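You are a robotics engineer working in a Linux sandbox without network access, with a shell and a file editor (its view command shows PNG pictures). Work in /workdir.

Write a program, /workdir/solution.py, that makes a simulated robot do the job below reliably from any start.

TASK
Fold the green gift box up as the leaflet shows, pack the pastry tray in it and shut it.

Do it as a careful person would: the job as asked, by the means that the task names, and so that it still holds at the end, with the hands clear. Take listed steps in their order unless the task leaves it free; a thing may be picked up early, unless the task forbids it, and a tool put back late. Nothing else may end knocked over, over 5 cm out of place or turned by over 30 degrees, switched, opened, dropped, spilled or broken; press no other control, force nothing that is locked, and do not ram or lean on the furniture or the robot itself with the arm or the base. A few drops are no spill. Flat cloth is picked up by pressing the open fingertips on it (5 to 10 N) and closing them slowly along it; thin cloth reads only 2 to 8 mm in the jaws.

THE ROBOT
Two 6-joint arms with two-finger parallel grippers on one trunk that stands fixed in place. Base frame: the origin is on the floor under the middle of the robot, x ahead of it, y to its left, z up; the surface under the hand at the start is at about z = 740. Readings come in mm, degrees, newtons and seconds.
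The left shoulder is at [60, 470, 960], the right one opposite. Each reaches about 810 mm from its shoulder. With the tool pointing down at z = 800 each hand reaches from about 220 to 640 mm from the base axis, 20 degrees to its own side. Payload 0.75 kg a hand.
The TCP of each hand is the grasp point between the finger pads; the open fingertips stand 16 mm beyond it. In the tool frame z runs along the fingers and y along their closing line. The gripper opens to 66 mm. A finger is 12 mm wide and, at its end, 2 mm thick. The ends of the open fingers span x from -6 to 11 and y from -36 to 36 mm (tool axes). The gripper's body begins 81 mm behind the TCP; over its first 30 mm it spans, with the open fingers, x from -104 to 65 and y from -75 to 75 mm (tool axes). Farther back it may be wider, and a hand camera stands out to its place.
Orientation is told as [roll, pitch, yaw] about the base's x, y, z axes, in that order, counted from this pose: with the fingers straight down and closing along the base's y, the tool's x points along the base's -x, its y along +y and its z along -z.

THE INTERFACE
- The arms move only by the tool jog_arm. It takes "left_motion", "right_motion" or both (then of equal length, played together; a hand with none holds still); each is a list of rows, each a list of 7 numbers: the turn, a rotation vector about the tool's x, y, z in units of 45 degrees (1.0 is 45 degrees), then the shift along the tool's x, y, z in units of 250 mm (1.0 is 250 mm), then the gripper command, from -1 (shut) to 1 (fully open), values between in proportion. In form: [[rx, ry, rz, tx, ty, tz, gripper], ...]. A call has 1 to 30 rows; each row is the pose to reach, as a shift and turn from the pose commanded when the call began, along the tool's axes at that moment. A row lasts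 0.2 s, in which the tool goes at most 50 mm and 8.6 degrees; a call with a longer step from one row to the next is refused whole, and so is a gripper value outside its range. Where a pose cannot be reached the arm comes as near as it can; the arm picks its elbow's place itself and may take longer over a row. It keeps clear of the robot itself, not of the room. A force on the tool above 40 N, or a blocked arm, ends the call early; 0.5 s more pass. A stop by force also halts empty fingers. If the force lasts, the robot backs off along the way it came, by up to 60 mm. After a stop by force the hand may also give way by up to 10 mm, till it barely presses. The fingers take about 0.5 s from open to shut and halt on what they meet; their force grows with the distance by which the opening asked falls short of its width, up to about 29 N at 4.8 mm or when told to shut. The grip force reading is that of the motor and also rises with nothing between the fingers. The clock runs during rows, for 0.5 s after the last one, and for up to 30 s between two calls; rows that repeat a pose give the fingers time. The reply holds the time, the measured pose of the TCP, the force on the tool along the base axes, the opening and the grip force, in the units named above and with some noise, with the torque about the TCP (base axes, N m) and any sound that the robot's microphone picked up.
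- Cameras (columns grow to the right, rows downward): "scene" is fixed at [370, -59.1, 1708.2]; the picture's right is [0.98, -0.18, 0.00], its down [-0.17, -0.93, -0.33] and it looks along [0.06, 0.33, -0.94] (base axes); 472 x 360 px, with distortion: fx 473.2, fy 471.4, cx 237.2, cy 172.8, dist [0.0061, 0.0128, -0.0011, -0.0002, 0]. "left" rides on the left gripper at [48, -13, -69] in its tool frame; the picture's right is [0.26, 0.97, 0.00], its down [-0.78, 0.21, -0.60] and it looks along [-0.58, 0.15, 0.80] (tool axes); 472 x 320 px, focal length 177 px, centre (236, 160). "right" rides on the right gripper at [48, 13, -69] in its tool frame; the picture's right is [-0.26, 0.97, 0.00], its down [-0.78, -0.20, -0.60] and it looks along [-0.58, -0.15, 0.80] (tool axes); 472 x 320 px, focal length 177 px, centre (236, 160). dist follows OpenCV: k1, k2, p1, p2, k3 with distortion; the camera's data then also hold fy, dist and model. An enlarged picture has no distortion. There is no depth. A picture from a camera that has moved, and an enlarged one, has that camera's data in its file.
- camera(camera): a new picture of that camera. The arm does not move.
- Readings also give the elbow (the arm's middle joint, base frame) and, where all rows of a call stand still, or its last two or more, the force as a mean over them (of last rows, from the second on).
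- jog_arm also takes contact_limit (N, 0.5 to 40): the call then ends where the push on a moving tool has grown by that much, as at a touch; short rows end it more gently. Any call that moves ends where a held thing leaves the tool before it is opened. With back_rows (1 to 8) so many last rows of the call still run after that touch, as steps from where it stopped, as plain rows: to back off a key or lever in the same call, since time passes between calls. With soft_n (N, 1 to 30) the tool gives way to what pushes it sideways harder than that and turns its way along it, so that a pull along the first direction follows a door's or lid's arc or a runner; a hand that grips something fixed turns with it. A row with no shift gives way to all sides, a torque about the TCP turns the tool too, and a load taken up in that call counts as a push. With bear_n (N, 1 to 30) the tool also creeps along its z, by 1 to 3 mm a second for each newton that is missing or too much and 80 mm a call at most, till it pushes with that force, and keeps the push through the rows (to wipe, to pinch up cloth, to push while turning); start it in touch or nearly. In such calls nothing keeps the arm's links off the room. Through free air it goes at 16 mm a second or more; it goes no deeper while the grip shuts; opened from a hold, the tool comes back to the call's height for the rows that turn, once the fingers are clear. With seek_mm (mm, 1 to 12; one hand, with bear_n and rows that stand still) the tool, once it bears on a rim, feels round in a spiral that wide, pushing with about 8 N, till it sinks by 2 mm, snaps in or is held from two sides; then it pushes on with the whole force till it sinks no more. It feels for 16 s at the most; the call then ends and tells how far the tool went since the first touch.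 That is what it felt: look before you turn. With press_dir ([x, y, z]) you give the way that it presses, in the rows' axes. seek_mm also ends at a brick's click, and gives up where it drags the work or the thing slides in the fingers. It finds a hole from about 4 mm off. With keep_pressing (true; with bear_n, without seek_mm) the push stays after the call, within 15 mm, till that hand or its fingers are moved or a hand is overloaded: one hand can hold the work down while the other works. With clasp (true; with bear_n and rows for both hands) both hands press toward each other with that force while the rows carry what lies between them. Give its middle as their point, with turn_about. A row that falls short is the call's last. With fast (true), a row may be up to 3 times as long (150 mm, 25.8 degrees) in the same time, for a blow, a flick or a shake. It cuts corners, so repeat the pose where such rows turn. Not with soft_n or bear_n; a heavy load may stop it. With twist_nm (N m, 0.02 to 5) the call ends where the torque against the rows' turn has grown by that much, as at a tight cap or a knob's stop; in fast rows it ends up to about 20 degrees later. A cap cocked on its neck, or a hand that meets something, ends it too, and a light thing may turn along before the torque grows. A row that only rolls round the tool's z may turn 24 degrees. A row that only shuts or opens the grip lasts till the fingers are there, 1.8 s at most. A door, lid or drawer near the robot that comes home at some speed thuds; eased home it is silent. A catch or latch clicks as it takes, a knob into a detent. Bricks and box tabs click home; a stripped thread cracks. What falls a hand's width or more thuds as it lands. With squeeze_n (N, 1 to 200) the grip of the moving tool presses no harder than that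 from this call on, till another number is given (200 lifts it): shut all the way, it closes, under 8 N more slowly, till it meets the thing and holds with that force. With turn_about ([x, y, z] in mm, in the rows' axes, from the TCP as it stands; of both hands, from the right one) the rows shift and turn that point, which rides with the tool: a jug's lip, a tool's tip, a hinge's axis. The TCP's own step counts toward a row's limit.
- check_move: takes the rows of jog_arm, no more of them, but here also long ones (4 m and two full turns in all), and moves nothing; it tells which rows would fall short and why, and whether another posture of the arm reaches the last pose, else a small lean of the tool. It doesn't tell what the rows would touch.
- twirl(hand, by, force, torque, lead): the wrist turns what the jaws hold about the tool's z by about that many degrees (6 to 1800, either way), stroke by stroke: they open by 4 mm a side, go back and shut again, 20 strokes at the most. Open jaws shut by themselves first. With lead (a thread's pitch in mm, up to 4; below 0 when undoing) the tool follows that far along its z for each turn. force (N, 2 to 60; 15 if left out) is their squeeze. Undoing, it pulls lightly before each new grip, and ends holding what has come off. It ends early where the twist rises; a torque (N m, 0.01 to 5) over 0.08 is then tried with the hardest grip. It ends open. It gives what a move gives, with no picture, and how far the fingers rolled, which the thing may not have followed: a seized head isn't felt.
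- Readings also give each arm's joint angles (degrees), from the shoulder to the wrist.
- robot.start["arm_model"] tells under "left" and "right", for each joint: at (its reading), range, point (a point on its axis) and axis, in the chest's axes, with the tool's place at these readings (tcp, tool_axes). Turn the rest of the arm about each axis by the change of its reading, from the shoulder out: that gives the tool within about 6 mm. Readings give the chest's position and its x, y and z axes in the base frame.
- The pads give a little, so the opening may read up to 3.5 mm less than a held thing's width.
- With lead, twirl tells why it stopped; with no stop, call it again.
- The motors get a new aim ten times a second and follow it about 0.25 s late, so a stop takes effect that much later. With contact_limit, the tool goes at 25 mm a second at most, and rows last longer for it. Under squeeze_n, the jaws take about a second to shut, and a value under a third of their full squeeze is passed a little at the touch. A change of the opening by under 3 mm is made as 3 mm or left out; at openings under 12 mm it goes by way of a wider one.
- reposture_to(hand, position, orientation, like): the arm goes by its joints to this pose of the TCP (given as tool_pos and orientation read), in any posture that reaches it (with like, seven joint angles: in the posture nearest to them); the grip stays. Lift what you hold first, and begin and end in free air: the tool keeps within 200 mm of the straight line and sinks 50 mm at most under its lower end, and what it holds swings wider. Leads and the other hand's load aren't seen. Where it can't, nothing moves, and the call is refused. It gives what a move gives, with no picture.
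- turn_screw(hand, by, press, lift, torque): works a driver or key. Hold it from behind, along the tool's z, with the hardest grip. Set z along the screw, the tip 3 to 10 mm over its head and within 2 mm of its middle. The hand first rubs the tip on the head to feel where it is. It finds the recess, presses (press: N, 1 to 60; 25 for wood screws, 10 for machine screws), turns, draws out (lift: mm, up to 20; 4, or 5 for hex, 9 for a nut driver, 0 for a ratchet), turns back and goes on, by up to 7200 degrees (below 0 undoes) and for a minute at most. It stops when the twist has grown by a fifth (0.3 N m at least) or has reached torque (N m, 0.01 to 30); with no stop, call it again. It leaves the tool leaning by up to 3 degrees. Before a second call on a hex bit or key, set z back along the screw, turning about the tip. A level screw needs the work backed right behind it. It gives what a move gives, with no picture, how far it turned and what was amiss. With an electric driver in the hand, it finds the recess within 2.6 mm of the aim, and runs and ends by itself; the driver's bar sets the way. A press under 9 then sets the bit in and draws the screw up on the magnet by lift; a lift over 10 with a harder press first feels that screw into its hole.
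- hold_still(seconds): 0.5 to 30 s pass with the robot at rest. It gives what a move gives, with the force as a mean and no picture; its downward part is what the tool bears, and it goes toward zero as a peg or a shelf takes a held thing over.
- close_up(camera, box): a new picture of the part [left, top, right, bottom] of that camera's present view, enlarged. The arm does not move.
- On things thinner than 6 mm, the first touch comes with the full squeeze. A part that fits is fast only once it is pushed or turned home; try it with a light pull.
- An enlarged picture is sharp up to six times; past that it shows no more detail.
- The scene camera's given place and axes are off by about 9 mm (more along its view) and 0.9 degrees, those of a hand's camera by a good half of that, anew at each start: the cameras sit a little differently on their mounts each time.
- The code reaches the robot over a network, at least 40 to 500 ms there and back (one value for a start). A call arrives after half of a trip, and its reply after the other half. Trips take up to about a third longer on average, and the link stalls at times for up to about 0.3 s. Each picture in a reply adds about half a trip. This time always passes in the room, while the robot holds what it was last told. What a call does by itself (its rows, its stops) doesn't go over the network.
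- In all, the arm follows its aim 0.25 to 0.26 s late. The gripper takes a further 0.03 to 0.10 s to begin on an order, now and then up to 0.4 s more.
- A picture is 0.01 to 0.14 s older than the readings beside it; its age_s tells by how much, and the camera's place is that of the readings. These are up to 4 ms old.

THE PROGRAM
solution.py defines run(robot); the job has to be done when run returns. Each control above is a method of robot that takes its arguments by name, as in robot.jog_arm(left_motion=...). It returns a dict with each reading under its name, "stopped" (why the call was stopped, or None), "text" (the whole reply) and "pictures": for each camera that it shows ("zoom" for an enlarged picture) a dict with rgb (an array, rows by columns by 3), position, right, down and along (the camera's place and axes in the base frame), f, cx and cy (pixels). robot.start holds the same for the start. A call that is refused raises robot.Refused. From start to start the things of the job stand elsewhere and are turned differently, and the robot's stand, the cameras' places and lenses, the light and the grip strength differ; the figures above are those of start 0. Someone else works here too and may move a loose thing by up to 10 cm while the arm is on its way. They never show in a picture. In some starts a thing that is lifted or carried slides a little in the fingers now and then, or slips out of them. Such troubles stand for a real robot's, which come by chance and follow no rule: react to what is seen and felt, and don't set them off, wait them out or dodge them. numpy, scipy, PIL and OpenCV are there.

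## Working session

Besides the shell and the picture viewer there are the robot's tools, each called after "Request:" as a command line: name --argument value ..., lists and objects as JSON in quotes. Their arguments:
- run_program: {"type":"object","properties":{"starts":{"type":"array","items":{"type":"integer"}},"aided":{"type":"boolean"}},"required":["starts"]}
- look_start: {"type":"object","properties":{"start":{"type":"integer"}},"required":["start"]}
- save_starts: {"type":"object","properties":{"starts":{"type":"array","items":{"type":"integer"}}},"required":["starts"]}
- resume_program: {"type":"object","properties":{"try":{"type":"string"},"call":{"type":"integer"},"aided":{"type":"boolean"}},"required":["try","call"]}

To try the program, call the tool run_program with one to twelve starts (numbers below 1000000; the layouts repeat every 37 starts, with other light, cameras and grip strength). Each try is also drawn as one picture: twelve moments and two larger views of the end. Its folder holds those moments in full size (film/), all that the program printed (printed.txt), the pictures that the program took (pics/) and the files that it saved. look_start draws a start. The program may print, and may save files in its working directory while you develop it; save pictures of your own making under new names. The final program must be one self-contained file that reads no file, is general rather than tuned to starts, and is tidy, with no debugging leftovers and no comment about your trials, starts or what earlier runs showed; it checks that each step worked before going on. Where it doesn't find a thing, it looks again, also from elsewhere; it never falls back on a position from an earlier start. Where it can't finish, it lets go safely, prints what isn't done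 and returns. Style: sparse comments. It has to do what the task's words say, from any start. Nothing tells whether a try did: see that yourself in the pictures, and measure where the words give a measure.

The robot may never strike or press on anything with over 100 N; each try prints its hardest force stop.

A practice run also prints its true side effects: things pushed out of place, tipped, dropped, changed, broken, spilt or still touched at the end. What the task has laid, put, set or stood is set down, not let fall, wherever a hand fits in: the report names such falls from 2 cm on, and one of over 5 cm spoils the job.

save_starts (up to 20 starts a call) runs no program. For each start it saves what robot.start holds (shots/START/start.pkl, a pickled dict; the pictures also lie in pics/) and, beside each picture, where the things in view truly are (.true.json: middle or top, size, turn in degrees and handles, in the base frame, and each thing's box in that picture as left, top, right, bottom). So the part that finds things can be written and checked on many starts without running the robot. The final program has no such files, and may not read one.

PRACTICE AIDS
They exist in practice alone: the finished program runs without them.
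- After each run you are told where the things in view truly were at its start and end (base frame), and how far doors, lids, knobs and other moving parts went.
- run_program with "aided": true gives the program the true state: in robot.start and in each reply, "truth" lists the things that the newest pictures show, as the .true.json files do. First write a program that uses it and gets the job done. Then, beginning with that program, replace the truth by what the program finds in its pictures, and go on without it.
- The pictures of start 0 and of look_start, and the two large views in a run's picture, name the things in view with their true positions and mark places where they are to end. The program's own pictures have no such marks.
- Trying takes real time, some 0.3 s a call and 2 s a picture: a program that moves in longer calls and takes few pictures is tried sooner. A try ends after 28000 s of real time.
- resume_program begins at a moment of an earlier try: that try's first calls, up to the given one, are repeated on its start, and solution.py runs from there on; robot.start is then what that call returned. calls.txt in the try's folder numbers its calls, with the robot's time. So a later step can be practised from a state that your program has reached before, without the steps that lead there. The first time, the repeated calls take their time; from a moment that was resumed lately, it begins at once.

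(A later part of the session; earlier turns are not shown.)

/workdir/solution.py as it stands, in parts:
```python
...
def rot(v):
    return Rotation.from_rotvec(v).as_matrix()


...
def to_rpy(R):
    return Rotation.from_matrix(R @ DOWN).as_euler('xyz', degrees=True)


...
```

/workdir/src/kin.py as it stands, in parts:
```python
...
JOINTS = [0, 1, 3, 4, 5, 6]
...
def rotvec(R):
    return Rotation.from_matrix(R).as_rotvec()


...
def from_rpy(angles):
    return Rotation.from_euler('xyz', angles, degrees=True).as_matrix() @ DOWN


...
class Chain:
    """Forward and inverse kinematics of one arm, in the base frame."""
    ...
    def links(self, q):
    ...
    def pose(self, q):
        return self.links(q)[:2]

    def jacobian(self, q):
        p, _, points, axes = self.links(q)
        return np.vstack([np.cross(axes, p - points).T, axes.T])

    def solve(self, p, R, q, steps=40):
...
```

Request:
run_program --starts '[1]'

```text
start 1: the program ran to its end; ended at 95 s after 72 calls; force stops 0; side effects: none; picture: runs/005_start1/film.png
truly, at the start (base frame, mm): green gift box middle [421.0, 142.0, 741.0], turned -90.0 degrees; pastry tray middle [415.0, -128.0, 754.0], turned 23.0 degrees; green gift box inside top [425.0, 142.0, 743.0], turned -90.0 degrees; green gift box right inner wall middle [421.0, -34.0, 741.0], turned to -0.0 degrees (shut 90.0, open 0.0); green gift box right wall top middle [421.0, -4.0, 741.0], turned to -0.0 degrees (shut 90.0, open 0.0); green gift box right front ear middle [343.0, 35.0, 741.0], turned to -0.0 degrees (shut 90.0, open 0.0); green gift box right outer wall middle [421.0, 26.0, 741.0], turned to -0.0 degrees (shut 90.0, open 0.0); green gift box left wall top middle [420.0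, 289.0, 741.0], turned to -0.0 degrees (shut 90.0, open 0.0); green gift box left outer wall middle [420.0, 258.0, 741.0], turned to -0.0 degrees (shut 90.0, open 0.0); green gift box left inner wall middle [420.0, 319.0, 741.0], turned to -0.0 degrees (shut 90.0, open 0.0); green gift box left front ear middle [343.0, 249.0, 741.0], turned to -0.0 degrees (shut 90.0, open 0.0); green gift box right back ear middle [499.0, 35.0, 741.0], turned to 0.0 degrees (shut 90.0, open 0.0); green gift box left back ear middle [498.0, 250.0, 741.0], turned to 0.0 degrees (shut 90.0, open 0.0); green gift box front wall middle [342.0, 142.0, 741.0], turned to 0.0 degrees (shut 90.0, open 0.0); green gift box back wall middle [500.0, 143.0, 741.0], turned to -0.0 degrees (shut 90.0, open 0.0); green gift box left lid wing middle [577.0, 240.0, 741.0], turned to 0.0 degrees (shut 90.0, open 0.0)
truly, at the end (base frame, mm): green gift box middle [421.0, 142.0, 741.0], turned -90.0 degrees; pastry tray middle [415.0, -128.0, 754.0], turned 23.0 degrees; green gift box inside top [425.0, 142.0, 743.0], turned -90.0 degrees; green gift box left front ear middle [343.0, 249.0, 741.0], turned to -0.0 degrees (shut 90.0, open 0.0); green gift box front wall middle [342.0, 142.0, 741.0], turned to 0.0 degrees (shut 90.0, open 0.0); green gift box left outer wall middle [420.0, 258.0, 741.0], turned to -0.0 degrees (shut 90.0, open 0.0); green gift box left wall top middle [420.0, 289.0, 741.0], turned to -0.0 degrees (shut 90.0, open 0.0); green gift box left inner wall middle [420.0, 319.0, 741.0], turned to -0.0 degrees (shut 90.0, open 0.0); green gift box left back ear middle [498.0, 250.0, 741.0], turned to 0.0 degrees (shut 90.0, open 0.0); green gift box right front ear middle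 [343.0, 35.0, 741.0], turned to -0.0 degrees (shut 90.0, open 0.0); green gift box back wall middle [500.0, 143.0, 741.0], turned to -0.0 degrees (shut 90.0, open 0.0); green gift box right outer wall middle [421.0, 26.0, 741.0], turned to -0.0 degrees (shut 90.0, open 0.0); green gift box left lid wing middle [577.0, 240.0, 741.0], turned to 0.0 degrees (shut 90.0, open 0.0); green gift box right wall top middle [421.0, -4.0, 741.0], turned to -0.0 degrees (shut 90.0, open 0.0); green gift box right back ear middle [499.0, 35.0, 741.0], turned to 0.0 degrees (shut 90.0, open 0.0); green gift box lid middle [577.0, 143.0, 741.0], turned to -0.0 degrees (shut 90.0, open 0.0)
truly, parts that move: green gift box right inner wall turns from 90 (shut) to 0 (open) degrees: -0 at the start, -0 to -0 on the way, -0 at the end; green gift box right wall top turns from 90 (shut) to 0 (open) degrees: -0 at the start, -0 to -0 on the way, -0 at the end; green gift box right front ear turns from 90 (shut) to 0 (open) degrees: -0 at the start, -0 to -0 on the way, -0 at the end; green gift box right outer wall turns from 90 (shut) to 0 (open) degrees: -0 at the start, -0 to -0 on the way, -0 at the end; green gift box left wall top turns from 90 (shut) to 0 (open) degrees: -0 at the start, -0 to -0 on the way, -0 at the end; green gift box left outer wall turns from 90 (shut) to 0 (open) degrees: -0 at the start, -0 to -0 on the way, -0 at the end; green gift box left inner wall turns from 90 (shut) to 0 (open) degrees: -0 at the start, -0 to -0 on the way, -0 at the end; green gift box left front ear turns from 90 (shut) to 0 (open) degrees: -0 at the start, -0 to -0 on the way, -0 at the end
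```

```bash
cd /workdir; ls runs/005_start1; cat > an1.py <<'E'
import sys,pickle; sys.path.insert(0,'src')
from kin import *
np.set_printoptions(precision=2,suppress=True,linewidth=200)
D=pickle.load(open('runs/005_start1/log.pkl','rb'));s=D['start']
for h in ['left','right']:
    ch=Chain(s['arm_model'][h],np.array(s['chest position']))
    E=[];TAU=[];DQ=[];prev=None;FE=[];Q=[]
    for l in D['log']:
        r=l['r'];q=np.radians(r[h+'_joint angles'])[JOINTS]
        p,R=ch.pose(q); Rm=from_rpy(r[h+'_orientation']);pm=np.array(r[h+'_tool_pos'])
        FE.append(np.r_[p-pm,np.degrees(rotvec(R@Rm.T))])
        qm=ch.solve(pm,Rm,q)
        qc=ch.solve(*l['cmd'][h],q)
        J=ch.jacobian(q);J[:3]/=1000
        tau=J.T@np.r_[r[h+'_wrist_force'],r[h+'_torque']]
        E.append(np.degrees(qc-qm));TAU.append(tau);DQ.append(np.degrees(qm-prev) if prev is not None else np.zeros(6));prev=qm;Q.append(qm)
    E,TAU,DQ,FE,Q=map(np.array,(E,TAU,DQ,FE,Q))
    print(h,'fk err',FE.mean(0),FE.std(0))
    if h=='left':
        for i in range(20): print(E[i],TAU[i],DQ[i])
    G=np.array([[ (ch.links(q)[2][3]-ch.links(q)[2][1])[:2]@[np.cos(0),0] for _ in range(1)] for q in Q])
    for j in range(6):
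        X=[]
        for q,t in zip(Q,TAU):
            p,R,P,A=ch.links(q)
            X.append([t[j],np.cross(A[j],p-R[:,2]*100-P[j])[2]/1000,np.cross(A[j],P[2]-P[j])[2]/1000 if j==1 else 0,1])
        X=np.array(X);c=np.linalg.lstsq(X,E[:,j],rcond=None)[0]
        m=np.abs(DQ[:,j])>0.3
        print(j,'coef',c,'res',np.std(X@c-E[:,j]).round(3),'tau*sign',np.mean(TAU[m,j]*np.sign(DQ[m,j])).round(2),np.std(TAU[m,j]*np.sign(DQ[m,j])).round(2),'E std',E[:,j].std().round(2))
E
python3 an1.py
```

```text
calls.txt
film
film.png
log.pkl
pics
printed.txt
solution.py
left fk err [-0.16  0.15  0.1  -0.    0.01 -0.01] [0.25 0.24 0.28 0.05 0.05 0.05]
[ 0.19 -0.23 -1.26  0.22  0.37  0.35] [ 0.15  0.79  3.07 -0.3   2.04 -0.13] [0. 0. 0. 0. 0. 0.]
[ 0.18 -2.05  0.31  0.18 -0.53 -0.1 ] [-0.21 -0.11 -3.12  0.07 -2.33  0.06] [ 1.2  -1.15  5.75  0.84 -4.93  0.  ]
[ 0.05 -0.5  -0.83  0.18 -0.04 -0.23] [0.59 0.38 2.95 0.07 2.16 0.05] [-1.94  1.88 -5.91  0.05  3.23 -0.54]
[ 0.44 -2.06  0.08 -0.33  0.24  0.76] [-0.46 -0.23 -3.21 -0.07 -2.57 -0.07] [ 1.98 -0.65  0.41 -2.84  1.08  5.12]
[ 0.28 -0.43 -0.88  0.19  0.08 -0.12] [ 0.5   1.05  3.54 -0.09  2.34  0.14] [-3.92  0.37 -1.63  3.43  0.84 -6.13]
[ 0.24 -1.49  0.   -0.15 -0.59 -0.24] [ 0.04  0.41 -1.91  0.19 -0.95  0.17] [ 11.02 -24.73  47.14  -7.02 -61.14 -15.85]
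[-0.04 -1.42 -1.13 -0.16 -0.22  0.77] [-0.01  1.93  1.43 -0.1   0.5  -0.09] [ 0.   -1.07  0.08  0.46 -0.68  0.18]
[ 0.59 -1.4   0.06 -0.47 -0.5   0.97] [-0.33  1.36 -0.8  -0.17 -0.67 -0.09] [  2.28  -1.01   1.56 -13.66   1.97  14.93]
[ 0.04  0.02 -1.15  0.73 -0.33 -0.26] [ 0.3  -0.1   1.61  0.08  0.87  0.07] [ -2.36   2.39  -0.1   17.44  -4.66 -17.62]
[ 0.32 -1.15 -0.48  0.05  0.29  0.18] [-0.52  1.   -1.55 -0.16 -0.95 -0.08] [ 1.89 -2.25  2.61 -8.37  0.47  7.67]
[-0.35 -0.35 -1.32  0.13  0.32 -0.43] [0.22 1.29 3.7  0.02 2.83 0.1 ] [-18.16  35.32 -69.28   5.78  77.29 -61.03]
[-0.39 -0.25 -1.47  0.13  0.6   0.25] [ 0.    1.26  3.5  -0.21  2.77 -0.1 ] [-0.81  1.15 -3.93  1.21  4.03  1.12]
[-0.35 -2.24  0.07  0.2  -0.18 -0.38] [-0.35 -0.41 -3.66 -0.   -3.31  0.12] [-0.44  0.03  4.36  0.88 -5.88 -4.5 ]
[ 0.09 -2.51  0.67 -0.08 -0.7   0.5 ] [-0.02 -0.22 -3.24  0.09 -2.71 -0.09] [ 1.03 -6.06 10.13 -1.57 -7.29  2.77]
[-0.06 -0.41 -0.91 -0.16 -0.    0.3 ] [ 0.25  1.55  3.62  0.02  2.39 -0.16] [-0.36  0.93 -4.84 -1.49  8.1   1.36]
[ 0.24 -0.86 -0.7  -0.18  0.48  0.28] [ 0.45 -0.13 -2.51 -0.1  -1.5  -0.12] [ 18.02 -39.78  58.49 -14.44 -34.84  90.53]
[-0.33 -1.13 -0.51  0.2   0.42 -0.56] [ 0.44  0.03 -2.21  0.15 -1.54  0.08] [-0.68 -1.29  1.61  2.36  0.81 -4.17]
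[ 0.25 -0.22 -0.68 -0.09  0.18  0.26] [-0.23 -0.41  0.96 -0.1   0.88 -0.1 ] [ 0.17  0.23  0.06 -4.82 -3.2   4.61]
[-0.35 -0.07 -1.23  0.46  0.31 -0.62] [0.17 0.52 2.18 0.33 1.12 0.1 ] [-2.07  2.77 -3.91  7.33  4.93 -5.95]
[ 0.32 -1.17 -0.24 -0.27  0.18  0.57] [ 0.32  0.35 -1.82 -0.09 -1.4  -0.11] [ 3.69 -1.5   3.92 -6.53 -6.11 10.2 ]
0 coef [ 0.52  0.    0.   -1.77] res 1.871 tau*sign -0.2 0.5 E std 1.89
1 coef [ -0.26  51.12 -36.39  15.52] res 1.637 tau*sign -0.18 0.81 E std 2.23
2 coef [ -0.18 -36.67   0.    -9.88] res 1.705 tau*sign -2.14 0.9 E std 1.93
3 coef [ 3.06 77.33  0.    1.75] res 18.336 tau*sign 0.12 0.19 E std 18.42
4 coef [-0.04 44.12  0.   -3.  ] res 4.757 tau*sign 0.84 1.19 E std 4.93
5 coef [   -18.11 -85869.5       0.       -6.78] res 18.843 tau*sign -0.09 0.03 E std 19.0
right fk err [-0.04  0.2   0.07  0.    0.   -0.01] [0.25 0.22 0.3  0.05 0.06 0.05]
0 coef [-0.18  0.    0.    0.01] res 0.273 tau*sign -0.28 0.46 E std 0.29
1 coef [-0.22 -3.62  2.83 -1.6 ] res 0.479 tau*sign -0.28 0.74 E std 0.51
2 coef [-0.22  3.36  0.    0.3 ] res 0.257 tau*sign -2.0 0.96 E std 0.54
3 coef [ 0.41  3.15  0.   -0.02] res 0.368 tau*sign 0.08 0.25 E std 0.39
4 coef [0.08 3.33 0.   0.09] res 0.285 tau*sign 0.53 1.0 E std 0.31
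5 coef [  -3.77 -302.37    0.      0.06] res 0.474 tau*sign -0.05 0.04 E std 0.53
```

```bash
cd /workdir; cat > an1.py <<'E'
import sys,pickle; sys.path.insert(0,'src')
from kin import *
np.set_printoptions(precision=2,suppress=True,linewidth=200)
D=pickle.load(open('runs/005_start1/log.pkl','rb'));s=D['start']
for h in ['left','right']:
    ch=Chain(s['arm_model'][h],np.array(s['chest position']))
    E=[];DQ=[];prev=None;Q=[];H=[]
    for i,l in enumerate(D['log']):
        r=l['r'];q=np.radians(r[h+'_joint angles'])[JOINTS]
        Rm=from_rpy(r[h+'_orientation']);pm=np.array(r[h+'_tool_pos'])
        qm=ch.solve(pm,Rm,q); qc=ch.solve(*l['cmd'][h],q)
        E.append(np.degrees(qc-qm));DQ.append(np.degrees(qm-prev) if prev is not None else np.zeros(6));prev=qm;Q.append(qm);H.append(i%5 in (0,2,4))
        if np.abs(E[-1]).max()>4: print(i,E[-1],np.degrees(q),pm-l['cmd'][h][0])
    E,DQ,Q,H=map(np.array,(E,DQ,Q,H))
    ok=np.abs(E).max(1)<4
    for j in range(6):
      for nm,sel in [('hold',H&(np.arange(len(H))%5>0)),('nohold',~H),('big',np.arange(len(H))%5==0)]:
        X=[]
        for q,d in zip(Q,DQ):
            p,R,P,A=ch.links(q)
            arm=lambda x: np.cross(A[j],x-P[j])[2]/1000
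            X.append([np.sign(d[j]),arm(p-R[:,2]*100) if j in(1,2,3,4) else 0, arm(P[2]) if j==1 else 0])
        X=np.array(X);m=ok&(np.abs(DQ[:,j])>0.4)&sel
        c=np.linalg.lstsq(X[m],E[m,j],rcond=None)[0]
        print(h,j,nm,m.sum(),'coef',c,'res',np.std(X[m]@c-E[m,j]).round(3))
E
python3 an1.py
```

```text
20 [ -3.5    2.32  -0.95 -29.96  -9.59  25.96] [ 29.    7.3 126.8 -11.5   1.8  65.3] [-22.98   1.73  -7.26]
21 [ -3.48   2.61  -1.27  95.49   4.24 -99.96] [ 27.3   7.4 127.   25.1   3.7  27. ] [-24.87   1.6   -6.49]
22 [ -3.12   1.81  -0.83  66.23   6.51 -70.78] [ 27.3   6.7 127.1  56.8   3.9  -4.3] [-22.31   3.38 -12.3 ]
23 [ -2.78   2.78  -1.66  71.3    6.02 -75.45] [ 27.4   7.6 127.2  53.7   3.1   2.5] [-24.     5.25  -6.8 ]
24 [ -3.38   1.73  -0.72 -63.49  -8.07  59.31] [ 30.6   6.5 129.2  46.7  -2.9   9.6] [-22.66   3.55 -13.42]
25 [-0.85  2.83 -4.99  0.64 -0.26 -6.64] [ 9.4 25.6 97.1 35.9 85.4 -4.5] [-26.79   0.41   1.65]
26 [-0.55  1.89 -4.05  0.67 -0.82 -5.68] [ 9.9 25.6 97.1 34.9 82.7 -3.6] [-23.98   2.02  -1.04]
27 [-0.63  1.6  -4.14  0.52 -0.56 -6.01] [10.8 25.6 97.1 35.6 84.4 -2.5] [-23.93   1.63  -3.26]
28 [-0.92  1.46 -4.16  0.89 -0.57 -6.43] [ 9.2 25.1 99.2 35.8 82.3 -4.9] [-25.85   0.24  -4.83]
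29 [-0.47  2.45 -4.86  0.12 -0.75 -5.73] [10.7 25.3 97.3 33.5 87.1 -3.9] [-26.48   2.14   1.51]
30 [ -6.31   6.98  -1.39   7.1    7.61 -18.91] [ 25.5  -4.8 150.8  92.7  34.2 -66.7] [-22.94  -5.79   7.72]
31 [ -5.39   6.79  -2.53   6.27   5.45 -16.62] [ 22.9  -3.1 148.9  85.4  37.3 -62.6] [-27.13  -4.21   7.38]
32 [ -6.79   7.43  -1.05   6.36   8.4  -19.19] [ 27.7  -5.4 152.   96.3  34.8 -69.8] [-21.8   -6.96   9.34]
33 [ -6.97   6.86  -1.11   8.95   7.35 -20.54] [ 27.7  -7.6 152.1  91.3  30.6 -65.3] [-25.19  -7.44   8.01]
34 [ -6.36   6.49  -1.58   7.16   7.26 -17.9 ] [ 26.7  -4.8 148.8  91.   34.2 -63.6] [-25.49  -6.43   6.12]
35 [-1.41 -1.04  0.83 -0.57 -6.91 -4.3 ] [32.6 18.1 95.1 -2.3 76.5 27.8] [-23.1    0.82  -1.13]
36 [-1.3  -0.99  1.59 -1.11 -7.15 -3.37] [33.3 18.1 96.  -5.5 75.8 30.9] [-20.25  -1.1    2.57]
37 [-1.69 -0.87  0.57 -0.76 -6.48 -4.78] [32.1 18.5 92.9 -1.3 81.6 28.9] [-24.16  -1.87   0.09]
38 [-1.89 -2.17  1.58 -0.55 -7.56 -4.88] [32.1 18.2 96.1 -2.6 74.8 26.2] [-23.91  -2.63  -6.02]
39 [-1.89 -1.18  0.27 -0.14 -6.65 -4.87] [30.9 18.1 95.2 -1.6 75.8 25.4] [-26.17  -0.63  -4.99]
40 [-1.38  1.5  -2.51  2.3  -2.03 -7.35] [20.  22.  98.3 28.9 64.8 -5.2] [-23.77   2.34  -2.41]
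41 [-1.11  1.06 -2.14  1.64 -2.27 -6.38] [21.8 22.1 98.5 27.1 64.7 -4.2] [-21.96   2.75  -2.95]
42 [-1.26  1.11 -3.34  1.41 -1.89 -6.33] [21.7 24.9 93.8 26.6 68.5 -3.9] [-27.09   3.15  -7.5 ]
43 [-1.8   0.21 -2.02  3.22 -2.13 -8.08] [ 20.7  21.8 100.5  29.6  62.6  -3.8] [-25.     1.77 -11.15]
44 [-1.33  0.26 -2.34  2.44 -2.51 -7.57] [ 21.7  21.7 100.7  27.8  61.5  -0.9] [-25.98   3.97 -11.11]
45 [-1.29 -1.06 -1.25  2.73 -4.1  -7.1 ] [23.8 18.3 97.  16.6 62.1 -0.3] [-23.86   5.36 -18.2 ]
46 [-1.6  -1.21  0.02  2.54 -4.71 -7.04] [25.3 16.9 97.6 14.9 62.2  3. ] [-20.45   1.34 -12.59]
47 [-1.98 -0.65 -0.4   3.25 -4.29 -8.48] [ 23.8  14.6 102.1  18.3  59.   -1.4] [-22.52  -0.01 -11.2 ]
48 [-1.1   0.39 -1.33  2.37 -4.46 -6.79] [23.9 15.4 99.1 14.7 61.  -1.2] [-23.54   5.99  -7.43]
49 [-1.34 -0.43 -0.34  3.06 -4.73 -7.89] [24.5 15.5 99.  16.4 61.  -0.9] [-20.66   4.47  -9.37]
50 [-1.63 -0.72  2.53 -2.67 -8.09 -2.3 ] [ 48.7  12.  108.2  -8.   64.7  67.7] [-21.03  -1.08   6.31]
51 [-2.   -1.99  3.01 -2.2  -8.63 -2.99] [ 47.7  12.  108.2  -7.3  63.6  67. ] [-21.93  -2.08  -0.15]
52 [-1.52 -1.84  3.08 -2.95 -8.7  -1.84] [ 50.3  12.  106.7  -9.4  70.4  70.5] [-21.27  -0.38   3.06]
53 [-1.99 -1.03  2.03 -2.69 -8.35 -2.6 ] [ 50.2  15.4 104.1  -8.7  68.8  69.8] [-26.09   0.68   3.06]
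54 [-1.62 -1.69  2.78 -3.44 -8.6  -1.26] [ 50.1  12.7 109.9 -10.8  60.7  71.1] [-22.34   0.27  -0.4 ]
55 [-3.19  0.81  0.41 -6.92 -8.93  2.98] [ 40.8   8.7 124.3 -35.4  50.6  84.1] [-32.45   1.67   2.06]
56 [-3.14  0.57  0.06 -5.81 -9.37  1.79] [ 39.    8.2 122.9 -32.9  50.8  80.2] [-34.41   3.63  -0.83]
57 [-3.11  0.95  0.62 -7.25 -9.18  3.28] [ 40.7   7.8 124.8 -36.1  49.8  87.6] [-31.4    2.13   3.11]
58 [-3.13  1.58 -0.52 -5.59 -8.56  1.11] [ 39.7  11.3 122.6 -32.1  49.6  84. ] [-34.14   3.15   4.59]
59 [-2.33  0.87 -0.17 -6.44 -8.21  2.6 ] [ 42.1  11.5 121.  -33.9  52.2  84.2] [-32.47   6.5    0.67]
60 [-1.06 -0.15 -2.53 -0.06 -2.48 -5.62] [22.4 33.4 72.4 19.2 94.9 19.3] [-22.28   0.08  -8.68]
61 [-0.8  -0.64 -1.78 -0.77 -3.02 -4.95] [24.8 33.6 70.  17.1 96.  22.1] [-20.59  -0.12  -8.68]
62 [-0.92  0.04 -1.93 -0.09 -2.17 -5.98] [22.1 34.1 72.9 22.8 93.5 19. ] [-18.53  -0.53  -4.9 ]
63 [-0.72 -1.66 -1.04 -0.49 -3.23 -5.18] [22.8 31.5 74.8 17.2 91.8 22.2] [-18.61  -0.07 -13.79]
64 [-0.64 -0.16 -2.5  -0.47 -2.87 -5.27] [22.8 35.8 68.3 16.4 97.2 21.2] [-21.75   2.14  -7.77]
65 [ -4.5    0.15   3.22   3.3  -10.18 -10.27] [ 42.3  -9.8 131.3   0.1  42.5  34.3] [-23.08  -5.9    6.74]
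66 [ -4.74   0.16   3.32   4.42 -10.25 -12.1 ] [ 42.8 -10.3 132.3   0.   40.4  34.5] [-22.47  -6.02   6.53]
67 [ -4.8    1.07   3.43   2.39 -11.    -9.47] [ 45.6  -9.3 132.3  -3.7  39.8  40.9] [-23.86  -6.79  11.77]
68 [ -5.    -0.03   2.63   4.17  -9.37 -11.84] [ 41.6 -10.4 130.6   2.6  46.5  31.8] [-25.53  -5.11   4.26]
69 [ -4.21   1.24   2.92   4.53 -10.21 -11.29] [ 41.7  -8.5 130.5   1.6  39.8  31.7] [-22.82  -4.37  10.39]
left 0 hold 6 coef [0.21 0.   0.  ] res 0.205
left 0 nohold 7 coef [0.25 0.   0.  ] res 0.163
left 0 big 3 coef [0.27 0.   0.  ] res 0.018
left 1 hold 5 coef [ 0.44  2.81 -2.14] res 0.083
left 1 nohold 8 coef [0.82 0.68 3.89] res 0.225
left 1 big 3 coef [ 1.43 -6.43 19.81] res 0.0
left 2 hold 7 coef [0.36 1.94 0.  ] res 0.179
left 2 nohold 6 coef [0.74 2.34 0.  ] res 0.361
left 2 big 3 coef [0.47 3.14 0.  ] res 0.3
left 3 hold 7 coef [0.17 2.9  0.  ] res 0.147
left 3 nohold 8 coef [ 0.24 -3.61  0.  ] res 0.245
left 3 big 3 coef [0.14 2.31 0.  ] res 0.006
left 4 hold 8 coef [-0.04  0.23  0.  ] res 0.229
left 4 nohold 8 coef [ 0.47 -4.03  0.  ] res 0.127
left 4 big 3 coef [-0.41 23.53  0.  ] res 0.021
left 5 hold 8 coef [0.38 0.   0.  ] res 0.239
left 5 nohold 6 coef [0.49 0.   0.  ] res 0.184
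left 5 big 3 coef [0.32 0.   0.  ] res 0.077
right 0 hold 21 coef [0.21 0.   0.  ] res 0.155
right 0 nohold 18 coef [0.27 0.   0.  ] res 0.232
right 0 big 13 coef [0.22 0.   0.  ] res 0.169
right 1 hold 21 coef [0.6  0.15 6.7 ] res 0.157
right 1 nohold 21 coef [0.56 0.94 3.93] res 0.137
right 1 big 13 coef [ 0.36  2.01 -2.1 ] res 0.239
right 2 hold 22 coef [0.55 2.58 0.  ] res 0.234
right 2 nohold 21 coef [0.51 2.32 0.  ] res 0.187
right 2 big 13 coef [0.35 2.44 0.  ] res 0.267
right 3 hold 26 coef [0.22 5.46 0.  ] res 0.289
right 3 nohold 25 coef [ 0.31 -0.79  0.  ] res 0.314
right 3 big 13 coef [0.15 1.34 0.  ] res 0.18
right 4 hold 24 coef [ 0.06 -1.67  0.  ] res 0.241
right 4 nohold 26 coef [0.25 5.62 0.  ] res 0.256
right 4 big 13 coef [-0.02  9.98  0.  ] res 0.269
right 5 hold 25 coef [0.39 0.   0.  ] res 0.424
right 5 nohold 27 coef [0.42 0.   0.  ] res 0.394
right 5 big 13 coef [0.23 0.   0.  ] res 0.253
```

```bash
cd /workdir; cat > src/arm.py <<'E'
TIP = np.array([2.5, 0.0, 16.0])
PLAY = np.radians([0.22, 0.58, 0.52, 0.2, 0.15, 0.35])
HANDS = ('left', 'right')


class Arm:
    """One arm: its readings, its last command and the feed-forward for sag and joint friction."""

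    def __init__(self, name, start):
        self.name = name
        self.chain = Chain(start['arm_model'][name], np.array(start['chest position']))
        self.grip = start[name + '_gripper_width']
        self.trim = np.zeros(6)
        self.way = np.zeros(6)
        self.read(start)
        self.resync()

    def read(self, reply):
        self.p = np.array(reply[self.name + '_tool_pos'], float)
        self.R = from_rpy(reply[self.name + '_orientation'])
        self.q = self.chain.solve(self.p, self.R, np.radians(reply[self.name + '_joint angles'])[JOINTS])
        self.width = reply[self.name + '_gripper_width']
        self.force = np.array(reply[self.name + '_wrist_force'], float)

    def resync(self):
        self.want = self.q.copy()
        self.cmd = self.chain.pose(self.q + self.sag(self.q))
        self.way[:] = 0

    def sag(self, q):
        tcp, tool, points, axes = self.chain.links(q)
        lever = lambda j, x: np.cross(axes[j], x - points[j])[2] / 1000
        hand = tcp - 100 * tool[:, 2]
        return np.radians([0, 1.0 * lever(1, hand) + 3.2 * lever(1, points[2]), 2.4 * lever(2, hand),
                           2.0 * lever(3, hand), 2.0 * lever(4, hand), 0])

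    def tip(self):
        return self.p + self.R @ TIP

    def aim(self):
        p, R = self.chain.pose(self.want)
        return p + R @ TIP, R

    def command(self, tip, R):
        q = self.chain.solve(tip - R @ TIP, R, self.want)
        self.way = np.clip(self.way + (q - self.want) / np.radians(0.15), -1, 1)
        self.want = q
        return self.chain.pose(q + self.sag(q) + self.way * PLAY + self.trim)


def resample(start, goals, speed, spin):
    """Rows (tip, R, grip) along straight pieces, at speed mm/s and spin degrees/s."""
    points = [start] + list(goals)
    times = [0.0]
    for (p0, R0, _), (p1, R1, _) in zip(points, points[1:]):
        times.append(times[-1] + max(np.linalg.norm(p1 - p0) / speed,
                                     np.degrees(np.linalg.norm(rotvec(R0.T @ R1))) / spin, 1e-3))
    return points, np.array(times)


def along(points, times, t):
    i = min(max(np.searchsorted(times, t), 1), len(times) - 1)
    k = np.clip((t - times[i - 1]) / (times[i] - times[i - 1]), 0, 1)
    (p0, R0, g0), (p1, R1, g1) = points[i - 1], points[i]
    return p0 + k * (p1 - p0), R0 @ rot(k * rotvec(R0.T @ R1)), g1


class Rig:
    def __init__(self, robot):
        self.robot = robot
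        self.arms = {name: Arm(name, robot.start) for name in HANDS}
        self.left, self.right = self.arms['left'], self.arms['right']
        self.reply = robot.start

    def take(self, reply):
        self.reply = reply
        for arm in self.arms.values():
            arm.read(reply)
        TRACE(self)
        return reply

    def place(self, arm, tip, R):
        q = arm.chain.solve(tip - R @ TIP, R, arm.want, 100)
        p, Rc = arm.chain.pose(q + arm.sag(q))
        self.take(self.robot.reposture_to(hand=arm.name, position=p.tolist(), orientation=to_rpy(Rc).tolist()))
        arm.cmd, arm.want = (p, Rc), arm.chain.solve(tip - R @ TIP, R, arm.q)
        arm.way[:] = 0

    def move(self, paths, speed=150, spin=36, rest=0, **options):
        """paths: {arm: [(tip, R or None, grip or None), ...]}; the hands start and end together."""
        plans = {}
        for arm, goals in paths.items():
            tip, R = arm.aim()
            full, grip = [], arm.grip
            start = (tip, R, grip)
            for goal in goals:
                goal = tuple(goal) + (None,) * (3 - len(goal))
                R = R if goal[1] is None else goal[1]
                grip = grip if goal[2] is None else goal[2]
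                tip = tip if goal[0] is None else np.array(goal[0], float)
                full.append((tip, R, grip))
            plans[arm] = resample(start, full, speed, spin)
        count = max(1, int(np.ceil(max(times[-1] for _, times in plans.values()) / 0.2)))
        steps = [min(i / count, 1) for i in range(1, count + rest + 1)]
        size = int(np.ceil(len(steps) / np.ceil(len(steps) / 30)))
        for first in range(0, len(steps), size):
            motions = {}
            for arm, (points, times) in plans.items():
                p0, R0 = last = arm.cmd
                rows = []
                for k in steps[first:first + size]:
                    tip, R, arm.grip = along(points, times, k * times[-1])
                    p, Rc = arm.command(tip, R)
                    shift, spun = p - last[0], rotvec(last[1].T @ Rc)
                    part = min(1, 49 / max(np.linalg.norm(shift), 1e-9), np.radians(8.5) / max(np.linalg.norm(spun), 1e-9))
                    last = last[0] + part * shift, last[1] @ rot(part * spun)
                    rows.append([*(rotvec(R0.T @ last[1]) / (np.pi / 4)), *(R0.T @ (last[0] - p0) / 250),
                                 float(np.clip(arm.grip / 33 - 1, -1, 1))])
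                arm.cmd = last
                motions[arm.name + '_motion'] = np.array(rows).tolist()
            reply = self.take(self.robot.jog_arm(**motions, **options))
            if reply['stopped']:
                for arm in plans:
                    arm.resync()
                return reply['stopped']
        return None
E
cat > src/dbg.py <<'E'
import pickle, time
np.set_printoptions(precision=1, suppress=True, linewidth=220)
LOG = []
NCALL = [0]
SHORT = {'right inner wall': 'Ri', 'right wall top': 'Rt', 'right outer wall': 'Ro', 'left inner wall': 'Li', 'left wall top': 'Lt', 'left outer wall': 'Lo',
         'right front ear': 'RFe', 'right back ear': 'RBe', 'left front ear': 'LFe', 'left back ear': 'LBe', 'front wall': 'F', 'back wall': 'B', 'lid': 'lid',
         'tuck flap': 'tuck', 'left lid wing': 'Lw', 'right lid wing': 'Rw'}
def truth(reply):
    return {t['name'].replace('green gift box ', ''): t for t in reply.get('truth') or []}
def tstr(reply):
    T = truth(reply)
    s = ''
    if 'green gift box' in T:
        b = T['green gift box']; s = 'box %d,%d,%d y%d t%d' % (*b['centre'], b['yaw'] + 90, b['tilt'])
    return s + ' ' + ' '.join('%s=%d' % (v, T[k]['now']) for k, v in SHORT.items() if k in T and abs(T[k]['now']) > 0.5)
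def TRACE(rig):
    r = rig.reply
    LOG.append(dict(r={k: v for k, v in r.items() if k != 'pictures'}, want={a.name: a.want.copy() for a in rig.arms.values()}, cmd={a.name: a.cmd for a in rig.arms.values()}))
    extra = [l for l in r['text'].split('\n') if not l.startswith(('left', 'right', 'time', 'chest'))]
    if extra or r['stopped']: out('   !!', r['stopped'], extra)
OUT = open('log.txt', 'w')
def out(*a):
    print(*a, file=OUT); OUT.flush()
def say(rig, label, *arms):
    out('%5.1f %s' % (rig.reply['time'], label), *['%s tip%s err%s F%s w%.0f' % (a.name[0], a.tip(), a.tip() - a.aim()[0], a.force, a.width) for a in arms], '|', tstr(rig.reply))
def dump(robot):
    pickle.dump(dict(start={k: v for k, v in robot.start.items() if k != 'pictures'}, log=LOG), open('log.pkl', 'wb'))
def zoom(rig, point, half=90):
    s = rig.robot.start['pictures']['scene'] if 'scene' in rig.robot.start.get('pictures', {}) else rig.robot.camera(camera='scene')['pictures']['scene']
    p = np.array(point) - s['position']; d = p @ s['along']
    x = s['cx'] + s['f'] * p @ s['right'] / d; y = s['cy'] + s['f'] * p @ s['down'] / d; h = half * s['f'] / d
    return rig.robot.close_up(camera='scene', box=[float(v) for v in (max(0, x - h * 1.31), max(0, y - h), min(472, x + h * 1.31), min(360, y + h))])
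E
cat > mk.sh <<'E'
#!/bin/bash
cd /workdir; for f in "$@"; do cat src/$f.py; echo; echo; done > solution.py; python3 -m py_compile solution.py
E
chmod +x mk.sh
cat > src/e2.py <<'E'
def run(robot):
    g = Rig(robot); L, Rr = g.left, g.right
    try:
        c = np.array([421, 142, 740.])
        g.place(Rr, c + [0, -40, 70], from_rpy([30, 0, 0]))
        g.place(L, c + [-70, 150, 70], from_rpy([-40, 0, 0]))
        g.move({L: [(c + [-70, 145, 20], None, 0)], Rr: [(c + [0, -40, 20], None, 0)]}, rest=2); say(g, 'above', L, Rr)
        robot.camera(camera='scene'); robot.camera(camera='left')
        for z in [12, 8, 4, 0, -4, -8, -12]:
            g.move({L: [(c + [-70, 145, z],)], Rr: [(c + [0, -40, z],)]}, speed=20, rest=1); say(g, 'z%d' % z, L, Rr)
        zoom(g, c + [-70, 130, 0]); robot.camera(camera='left')
        z0 = L.tip()[2] - 740
        g.move({L: [(c + [-70, 145, z0 - 3],)]}, speed=20, rest=1); say(g, 'light', L)
        for v in [140, 135, 130, 125, 120, 115]:
            g.move({L: [(c + [-70, v, z0 - 3],)]}, speed=20, rest=1); say(g, 'v%d' % v, L)
        zoom(g, c + [-70, 130, 0]); robot.camera(camera='left')
        for z in [0, 3, 6, 10, 15, 20]:
            g.move({L: [(c + [-70, 115, z0 + z],)]}, speed=20, rest=1); say(g, 'up%d' % z, L)
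        zoom(g, c + [-70, 130, 0]); robot.camera(camera='left')
    finally:
        dump(robot)
E
./mk.sh kin arm dbg e2
```

```text
(no output)
```

Request:
run_program --starts '[1]' --aided true

```text
start 1: the program ran to its end; ended at 30 s after 31 calls; force stops 0; side effects: gift box is still touched; picture: runs/006_start1/film.png
truly, at the start (base frame, mm): green gift box middle [421.0, 142.0, 741.0], turned -90.0 degrees; pastry tray middle [415.0, -128.0, 754.0], turned 23.0 degrees; green gift box inside top [425.0, 142.0, 743.0], turned -90.0 degrees; green gift box right inner wall middle [421.0, -34.0, 741.0], turned to -0.0 degrees (shut 90.0, open 0.0); green gift box right wall top middle [421.0, -4.0, 741.0], turned to -0.0 degrees (shut 90.0, open 0.0); green gift box right front ear middle [343.0, 35.0, 741.0], turned to -0.0 degrees (shut 90.0, open 0.0); green gift box right outer wall middle [421.0, 26.0, 741.0], turned to -0.0 degrees (shut 90.0, open 0.0); green gift box left wall top middle [420.0, 289.0, 741.0], turned to -0.0 degrees (shut 90.0, open 0.0); green gift box left outer wall middle [420.0, 258.0, 741.0], turned to -0.0 degrees (shut 90.0, open 0.0); green gift box left inner wall middle [420.0, 319.0, 741.0], turned to -0.0 degrees (shut 90.0, open 0.0); green gift box left front ear middle [343.0, 249.0, 741.0], turned to -0.0 degrees (shut 90.0, open 0.0); green gift box right back ear middle [499.0, 35.0, 741.0], turned to 0.0 degrees (shut 90.0, open 0.0); green gift box left back ear middle [498.0, 250.0, 741.0], turned to 0.0 degrees (shut 90.0, open 0.0); green gift box front wall middle [342.0, 142.0, 741.0], turned to 0.0 degrees (shut 90.0, open 0.0); green gift box back wall middle [500.0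, 143.0, 741.0], turned to -0.0 degrees (shut 90.0, open 0.0); green gift box left lid wing middle [577.0, 240.0, 741.0], turned to 0.0 degrees (shut 90.0, open 0.0)
truly, at the end (base frame, mm): green gift box middle [434.0, 131.0, 741.0], turned -85.0 degrees; pastry tray middle [415.0, -128.0, 754.0], turned 23.0 degrees; green gift box inside top [438.0, 131.0, 743.0], turned -85.0 degrees; green gift box left front ear middle [347.0, 231.0, 742.0], turned to 0.0 degrees (shut 90.0, open 0.0); green gift box left wall top middle [421.0, 277.0, 742.0], turned to 0.0 degrees (shut 90.0, open 0.0); green gift box left outer wall middle [424.0, 247.0, 742.0], turned to 0.0 degrees (shut 90.0, open 0.0); green gift box left inner wall middle [419.0, 307.0, 742.0], turned to 0.0 degrees (shut 90.0, open 0.0); green gift box right outer wall middle [444.0, 15.0, 742.0], turned to 0.0 degrees (shut 90.0, open 0.0); green gift box front wall middle [356.0, 124.0, 742.0], turned to 0.1 degrees (shut 90.0, open 0.0); green gift box back wall middle [513.0, 138.0, 741.0], turned to 0.0 degrees (shut 90.0, open 0.0); green gift box right front ear middle [366.0, 17.0, 742.0], turned to 0.0 degrees (shut 90.0, open 0.0); green gift box right back ear middle [521.0, 31.0, 742.0], turned to 0.0 degrees (shut 90.0, open 0.0); green gift box right wall top middle [447.0, -15.0, 742.0], turned to -0.0 degrees (shut 90.0, open 0.0); green gift box right inner wall middle [450.0, -45.0, 742.0], turned to -0.0 degrees (shut 90.0, open 0.0); green gift box left back ear middle [502.0, 245.0, 742.0], turned to 0.0 degrees (shut 90.0, open 0.0); green gift box lid middle [590.0, 145.0, 742.0], turned to 0.0 degrees (shut 90.0, open 0.0)
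truly, parts that move: green gift box right inner wall turns from 90 (shut) to 0 (open) degrees: -0 at the start, -0 to -0 on the way, -0 at the end; green gift box right wall top turns from 90 (shut) to 0 (open) degrees: -0 at the start, -0 to -0 on the way, -0 at the end; green gift box right front ear turns from 90 (shut) to 0 (open) degrees: -0 at the start, -0 to -0 on the way, 0 at the end; green gift box right outer wall turns from 90 (shut) to 0 (open) degrees: -0 at the start, -0 to -0 on the way, 0 at the end; green gift box left wall top turns from 90 (shut) to 0 (open) degrees: -0 at the start, -0 to -0 on the way, 0 at the end; green gift box left outer wall turns from 90 (shut) to 0 (open) degrees: -0 at the start, -0 to -0 on the way, 0 at the end; green gift box left inner wall turns from 90 (shut) to 0 (open) degrees: -0 at the start, -0 to -0 on the way, 0 at the end; green gift box left front ear turns from 90 (shut) to 0 (open) degrees: -0 at the start, -0 to 0.1 on the way, 0 at the end
```

```bash
cd /workdir; cat > mont.py <<'E'
import sys,glob,cv2,numpy as np,os
# usage: mont.py run cols scale [file prefixes...]
run=sorted(glob.glob(f'runs/{sys.argv[1]}*'))[-1] if sys.argv[1]!='last' else sorted(glob.glob('runs/*'))[-1]
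cols=int(sys.argv[2]);sc=float(sys.argv[3])
fs=[]
for p in sys.argv[4:] or ['pics/*']:
    fs+=[f for f in sorted(glob.glob(run+'/'+(p if '/' in p else 'pics/'+p)+'*')) if f.endswith('png') and (not os.path.basename(f).startswith('000_') or '000' in p)]
ims=[]
for f in fs:
    im=cv2.imread(f); im=(255*(im/255.)**0.7).astype(np.uint8)
    k=min(472/im.shape[1],360/im.shape[0])*sc
    im=cv2.resize(im,None,fx=k,fy=k,interpolation=cv2.INTER_CUBIC if k>1 else cv2.INTER_AREA)
    t=np.zeros((int(360*sc)+2,int(472*sc)+2,3),np.uint8);t[:im.shape[0],:im.shape[1]]=im
    cv2.putText(t,os.path.basename(f)[:-4],(3,14),0,0.5,(0,255,255),1);ims.append(t)
while len(ims)%cols: ims.append(ims[0]*0)
cv2.imwrite('v/a.png',np.vstack([np.hstack(ims[i:i+cols]) for i in range(0,len(ims),cols)]))
E
cat runs/006*/log.txt; python3 mont.py last 4 0.9
```

```text
  5.0 above l tip[352.9 286.9 759.5] err[ 1.9 -0.1 -0.5] F[-3.8  1.2  4.8] w0 r tip[419.5 104.7 766.7] err[-1.5  2.7  6.7] F[0.7 0.6 3. ] w0 | box 421,142,741 y0 t0 
  6.7 z12 l tip[352.2 286.8 752.6] err[ 1.2 -0.2  0.6] F[-4.1  0.9  3.4] w0 r tip[420.3 105.1 757.3] err[-0.7  3.1  5.3] F[-12.7 -15.5   3.2] w0 | box 421,142,741 y0 t0 
  7.9 z8 l tip[352.7 286.6 748.3] err[ 1.7 -0.4  0.3] F[-4.6  0.5  3.9] w0 r tip[422.7 107.  754.1] err[1.7 5.  6.1] F[5.4 7.2 0.1] w0 | box 421,142,741 y0 t0 
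  9.1 z4 l tip[352.6 286.7 744. ] err[ 1.6 -0.3 -0. ] F[-3.5  1.2  5.4] w0 r tip[423.5 107.3 753.2] err[2.5 5.3 9.2] F[-1.1 -2.1  3.5] w0 | box 421,142,741 y0 t0 
 10.3 z0 l tip[352.3 286.6 740.7] err[ 1.3 -0.4  0.7] F[-4.9  1.4  4.6] w0 r tip[423.6 106.8 748.8] err[2.6 4.8 8.8] F[3.6 3.7 2.4] w0 | box 421,142,741 y0 t0 
 11.4 z-4 l tip[352.3 286.7 737. ] err[ 1.3 -0.3  1. ] F[-3.7  1.5  4.9] w0 r tip[422.5 106.9 746.1] err[ 1.5  4.9 10.1] F[2.1 3.8 1.7] w0 | box 421,142,741 y0 t0 
 12.6 z-8 l tip[352.5 286.5 736.3] err[ 1.5 -0.5  4.3] F[-9.4  6.1 17.1] w0 r tip[421.4 105.4 740.5] err[0.4 3.4 8.5] F[-7.3 -8.9  4.2] w0 | box 421,142,741 y0 t0 
 13.6 z-12 l tip[352.6 286.5 736.1] err[ 1.6 -0.5  8.1] F[-12.6   9.6  25.4] w0 r tip[422.4 107.  740.2] err[ 1.4  5.  12.2] F[-11.4 -13.8   6.4] w0 | box 422,144,741 y0 t0 
 15.1 light l tip[352.4 286.5 736.5] err[ 1.4 -0.5  3.4] F[ 3.3  1.1 -1.4] w0 | box 422,144,741 y0 t0 
 16.3 v140 l tip[352.6 286.3 736.5] err[1.6 4.3 3.4] F[-6.8  7.3  5.3] w0 | box 422,144,741 y0 t0 
 17.5 v135 l tip[355.1 278.2 736.8] err[4.1 1.2 3.7] F[-4.2  2.2  2. ] w0 | box 422,144,741 y1 t0 
 18.7 v130 l tip[356.5 275.3 736.5] err[5.5 3.3 3.4] F[-4.2  4.3  6.9] w0 | box 425,142,741 y1 t0 
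 19.9 v125 l tip[357.3 271.  736.5] err[6.3 4.  3.4] F[-4.9  6.7  9.9] w0 | box 428,139,741 y2 t0 
 21.1 v120 l tip[358.1 265.5 736.2] err[7.1 3.5 3.1] F[-6.2  7.  11.3] w0 | box 432,135,741 y3 t0 
 22.3 v115 l tip[358.1 261.1 736.2] err[7.1 4.1 3.1] F[-5.1  6.9 10.5] w0 | box 434,131,741 y4 t0 
 23.6 up0 l tip[356.1 259.9 736.7] err[5.1 2.9 0.5] F[ 4.9  3.1 -6.7] w0 | box 435,131,741 y5 t0 
 24.6 up3 l tip[352.7 258.2 739.1] err[ 1.7  1.2 -0.1] F[ 3.8  0.5 -6.9] w0 | box 434,131,741 y5 t0 
 25.6 up6 l tip[350.7 256.8 742.2] err[-0.3 -0.2  0.1] F[ 4.8  0.  -6.5] w0 | box 434,131,741 y5 t0 
 26.8 up10 l tip[350.1 257.1 745.5] err[-0.9  0.1 -0.6] F[ 3.6 -1.3 -6.7] w0 | box 434,131,741 y5 t0 
 28.1 up15 l tip[349.4 257.1 751. ] err[-1.6  0.1 -0.2] F[ 3.9 -0.8 -7.5] w0 | box 434,131,741 y5 t0 
 29.3 up20 l tip[349.8 256.8 756.7] err[-1.2 -0.2  0.6] F[ 5. -1. -7.] w0 | box 434,131,741 y5 t0 
```

View /workdir/v/a.png

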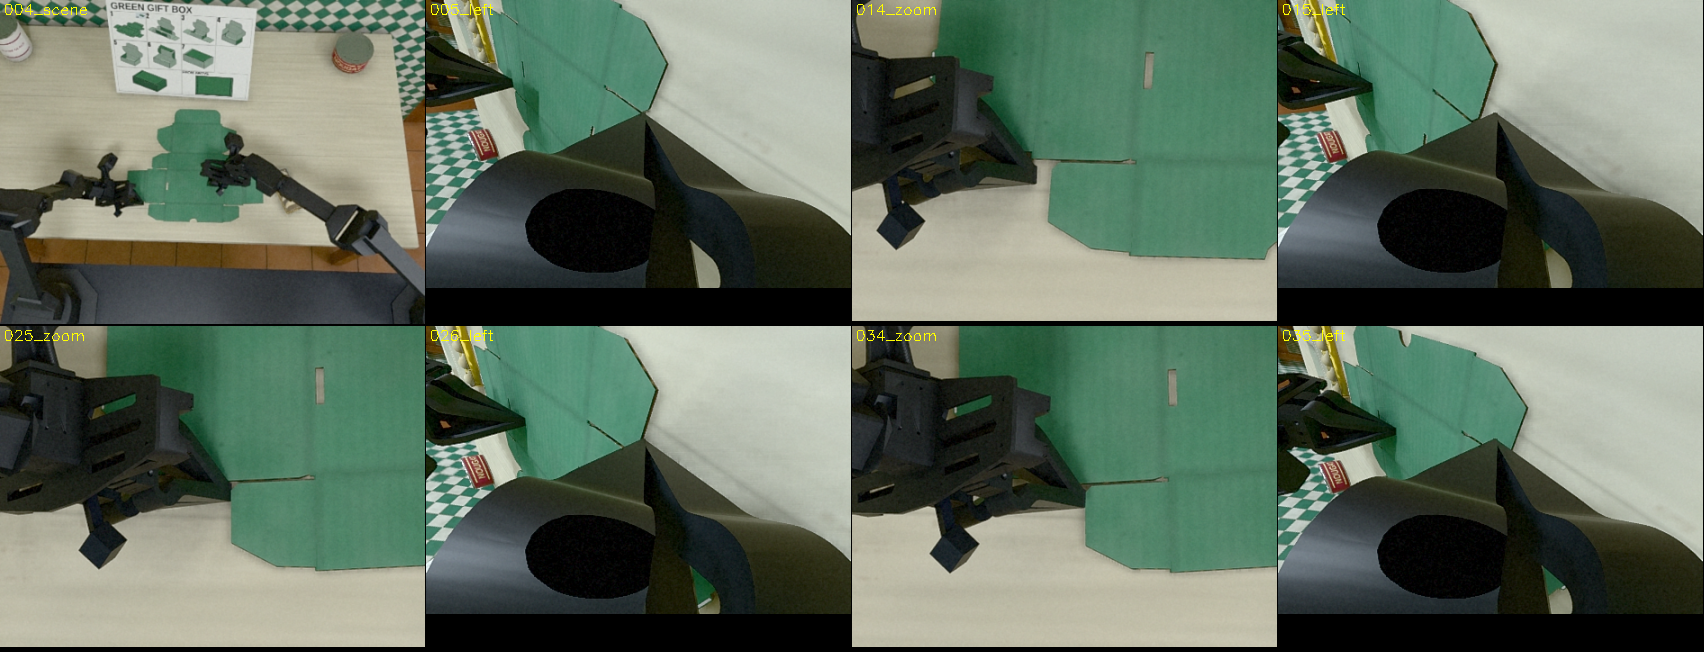

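```bash
cd /workdir; cat > src/e2.py <<'E'
def run(robot):
    g = Rig(robot); L, Rr = g.left, g.right
    try:
        c = np.array([421, 142, 740.])
        g.place(Rr, c + [-30, -30, 70], from_rpy([35, 0, 0]))
        g.place(L, c + [-84, 150, 70], from_rpy([-40, 0, 0]))
        g.move({L: [(c + [-84, 145, 20], None, 0)], Rr: [(c + [-30, -10, 20], None, 0)]}, rest=2); say(g, 'above', L, Rr)
        g.move({Rr: [(c + [-30, -10, -8],)]}, speed=30, rest=1); say(g, 'hold', Rr)
        g.move({Rr: [(c + [-30, -10, -18],)]}, speed=30, rest=1); say(g, 'hold', Rr)
        for lean, dz, dv in [(40, -5, 120), (25, -5, 120), (55, -5, 120)]:
            T = truth(g.reply); c = np.array(T['green gift box']['centre']); c[2] = 740
            g.move({L: [(c + [-84, 145, 20], from_rpy([-lean, 0, 0]))]}, rest=1)
            g.move({L: [(c + [-84, 145, dz],)]}, speed=30, rest=1); say(g, 'down lean%d' % lean, L, Rr)
            g.move({L: [(c + [-84, dv, dz],)]}, speed=20, rest=1); say(g, 'in', L, Rr)
            zoom(g, c + [-70, 130, 0], 60)
            for z in [-2, 1, 4, 10]:
                g.move({L: [(c + [-84, dv, z],)]}, speed=10, rest=1); say(g, 'up%d' % z, L)
            zoom(g, c + [-70, 130, 0], 60)
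    finally:
        dump(robot)
E
./mk.sh kin arm dbg e2
```

```text
(no output)
```

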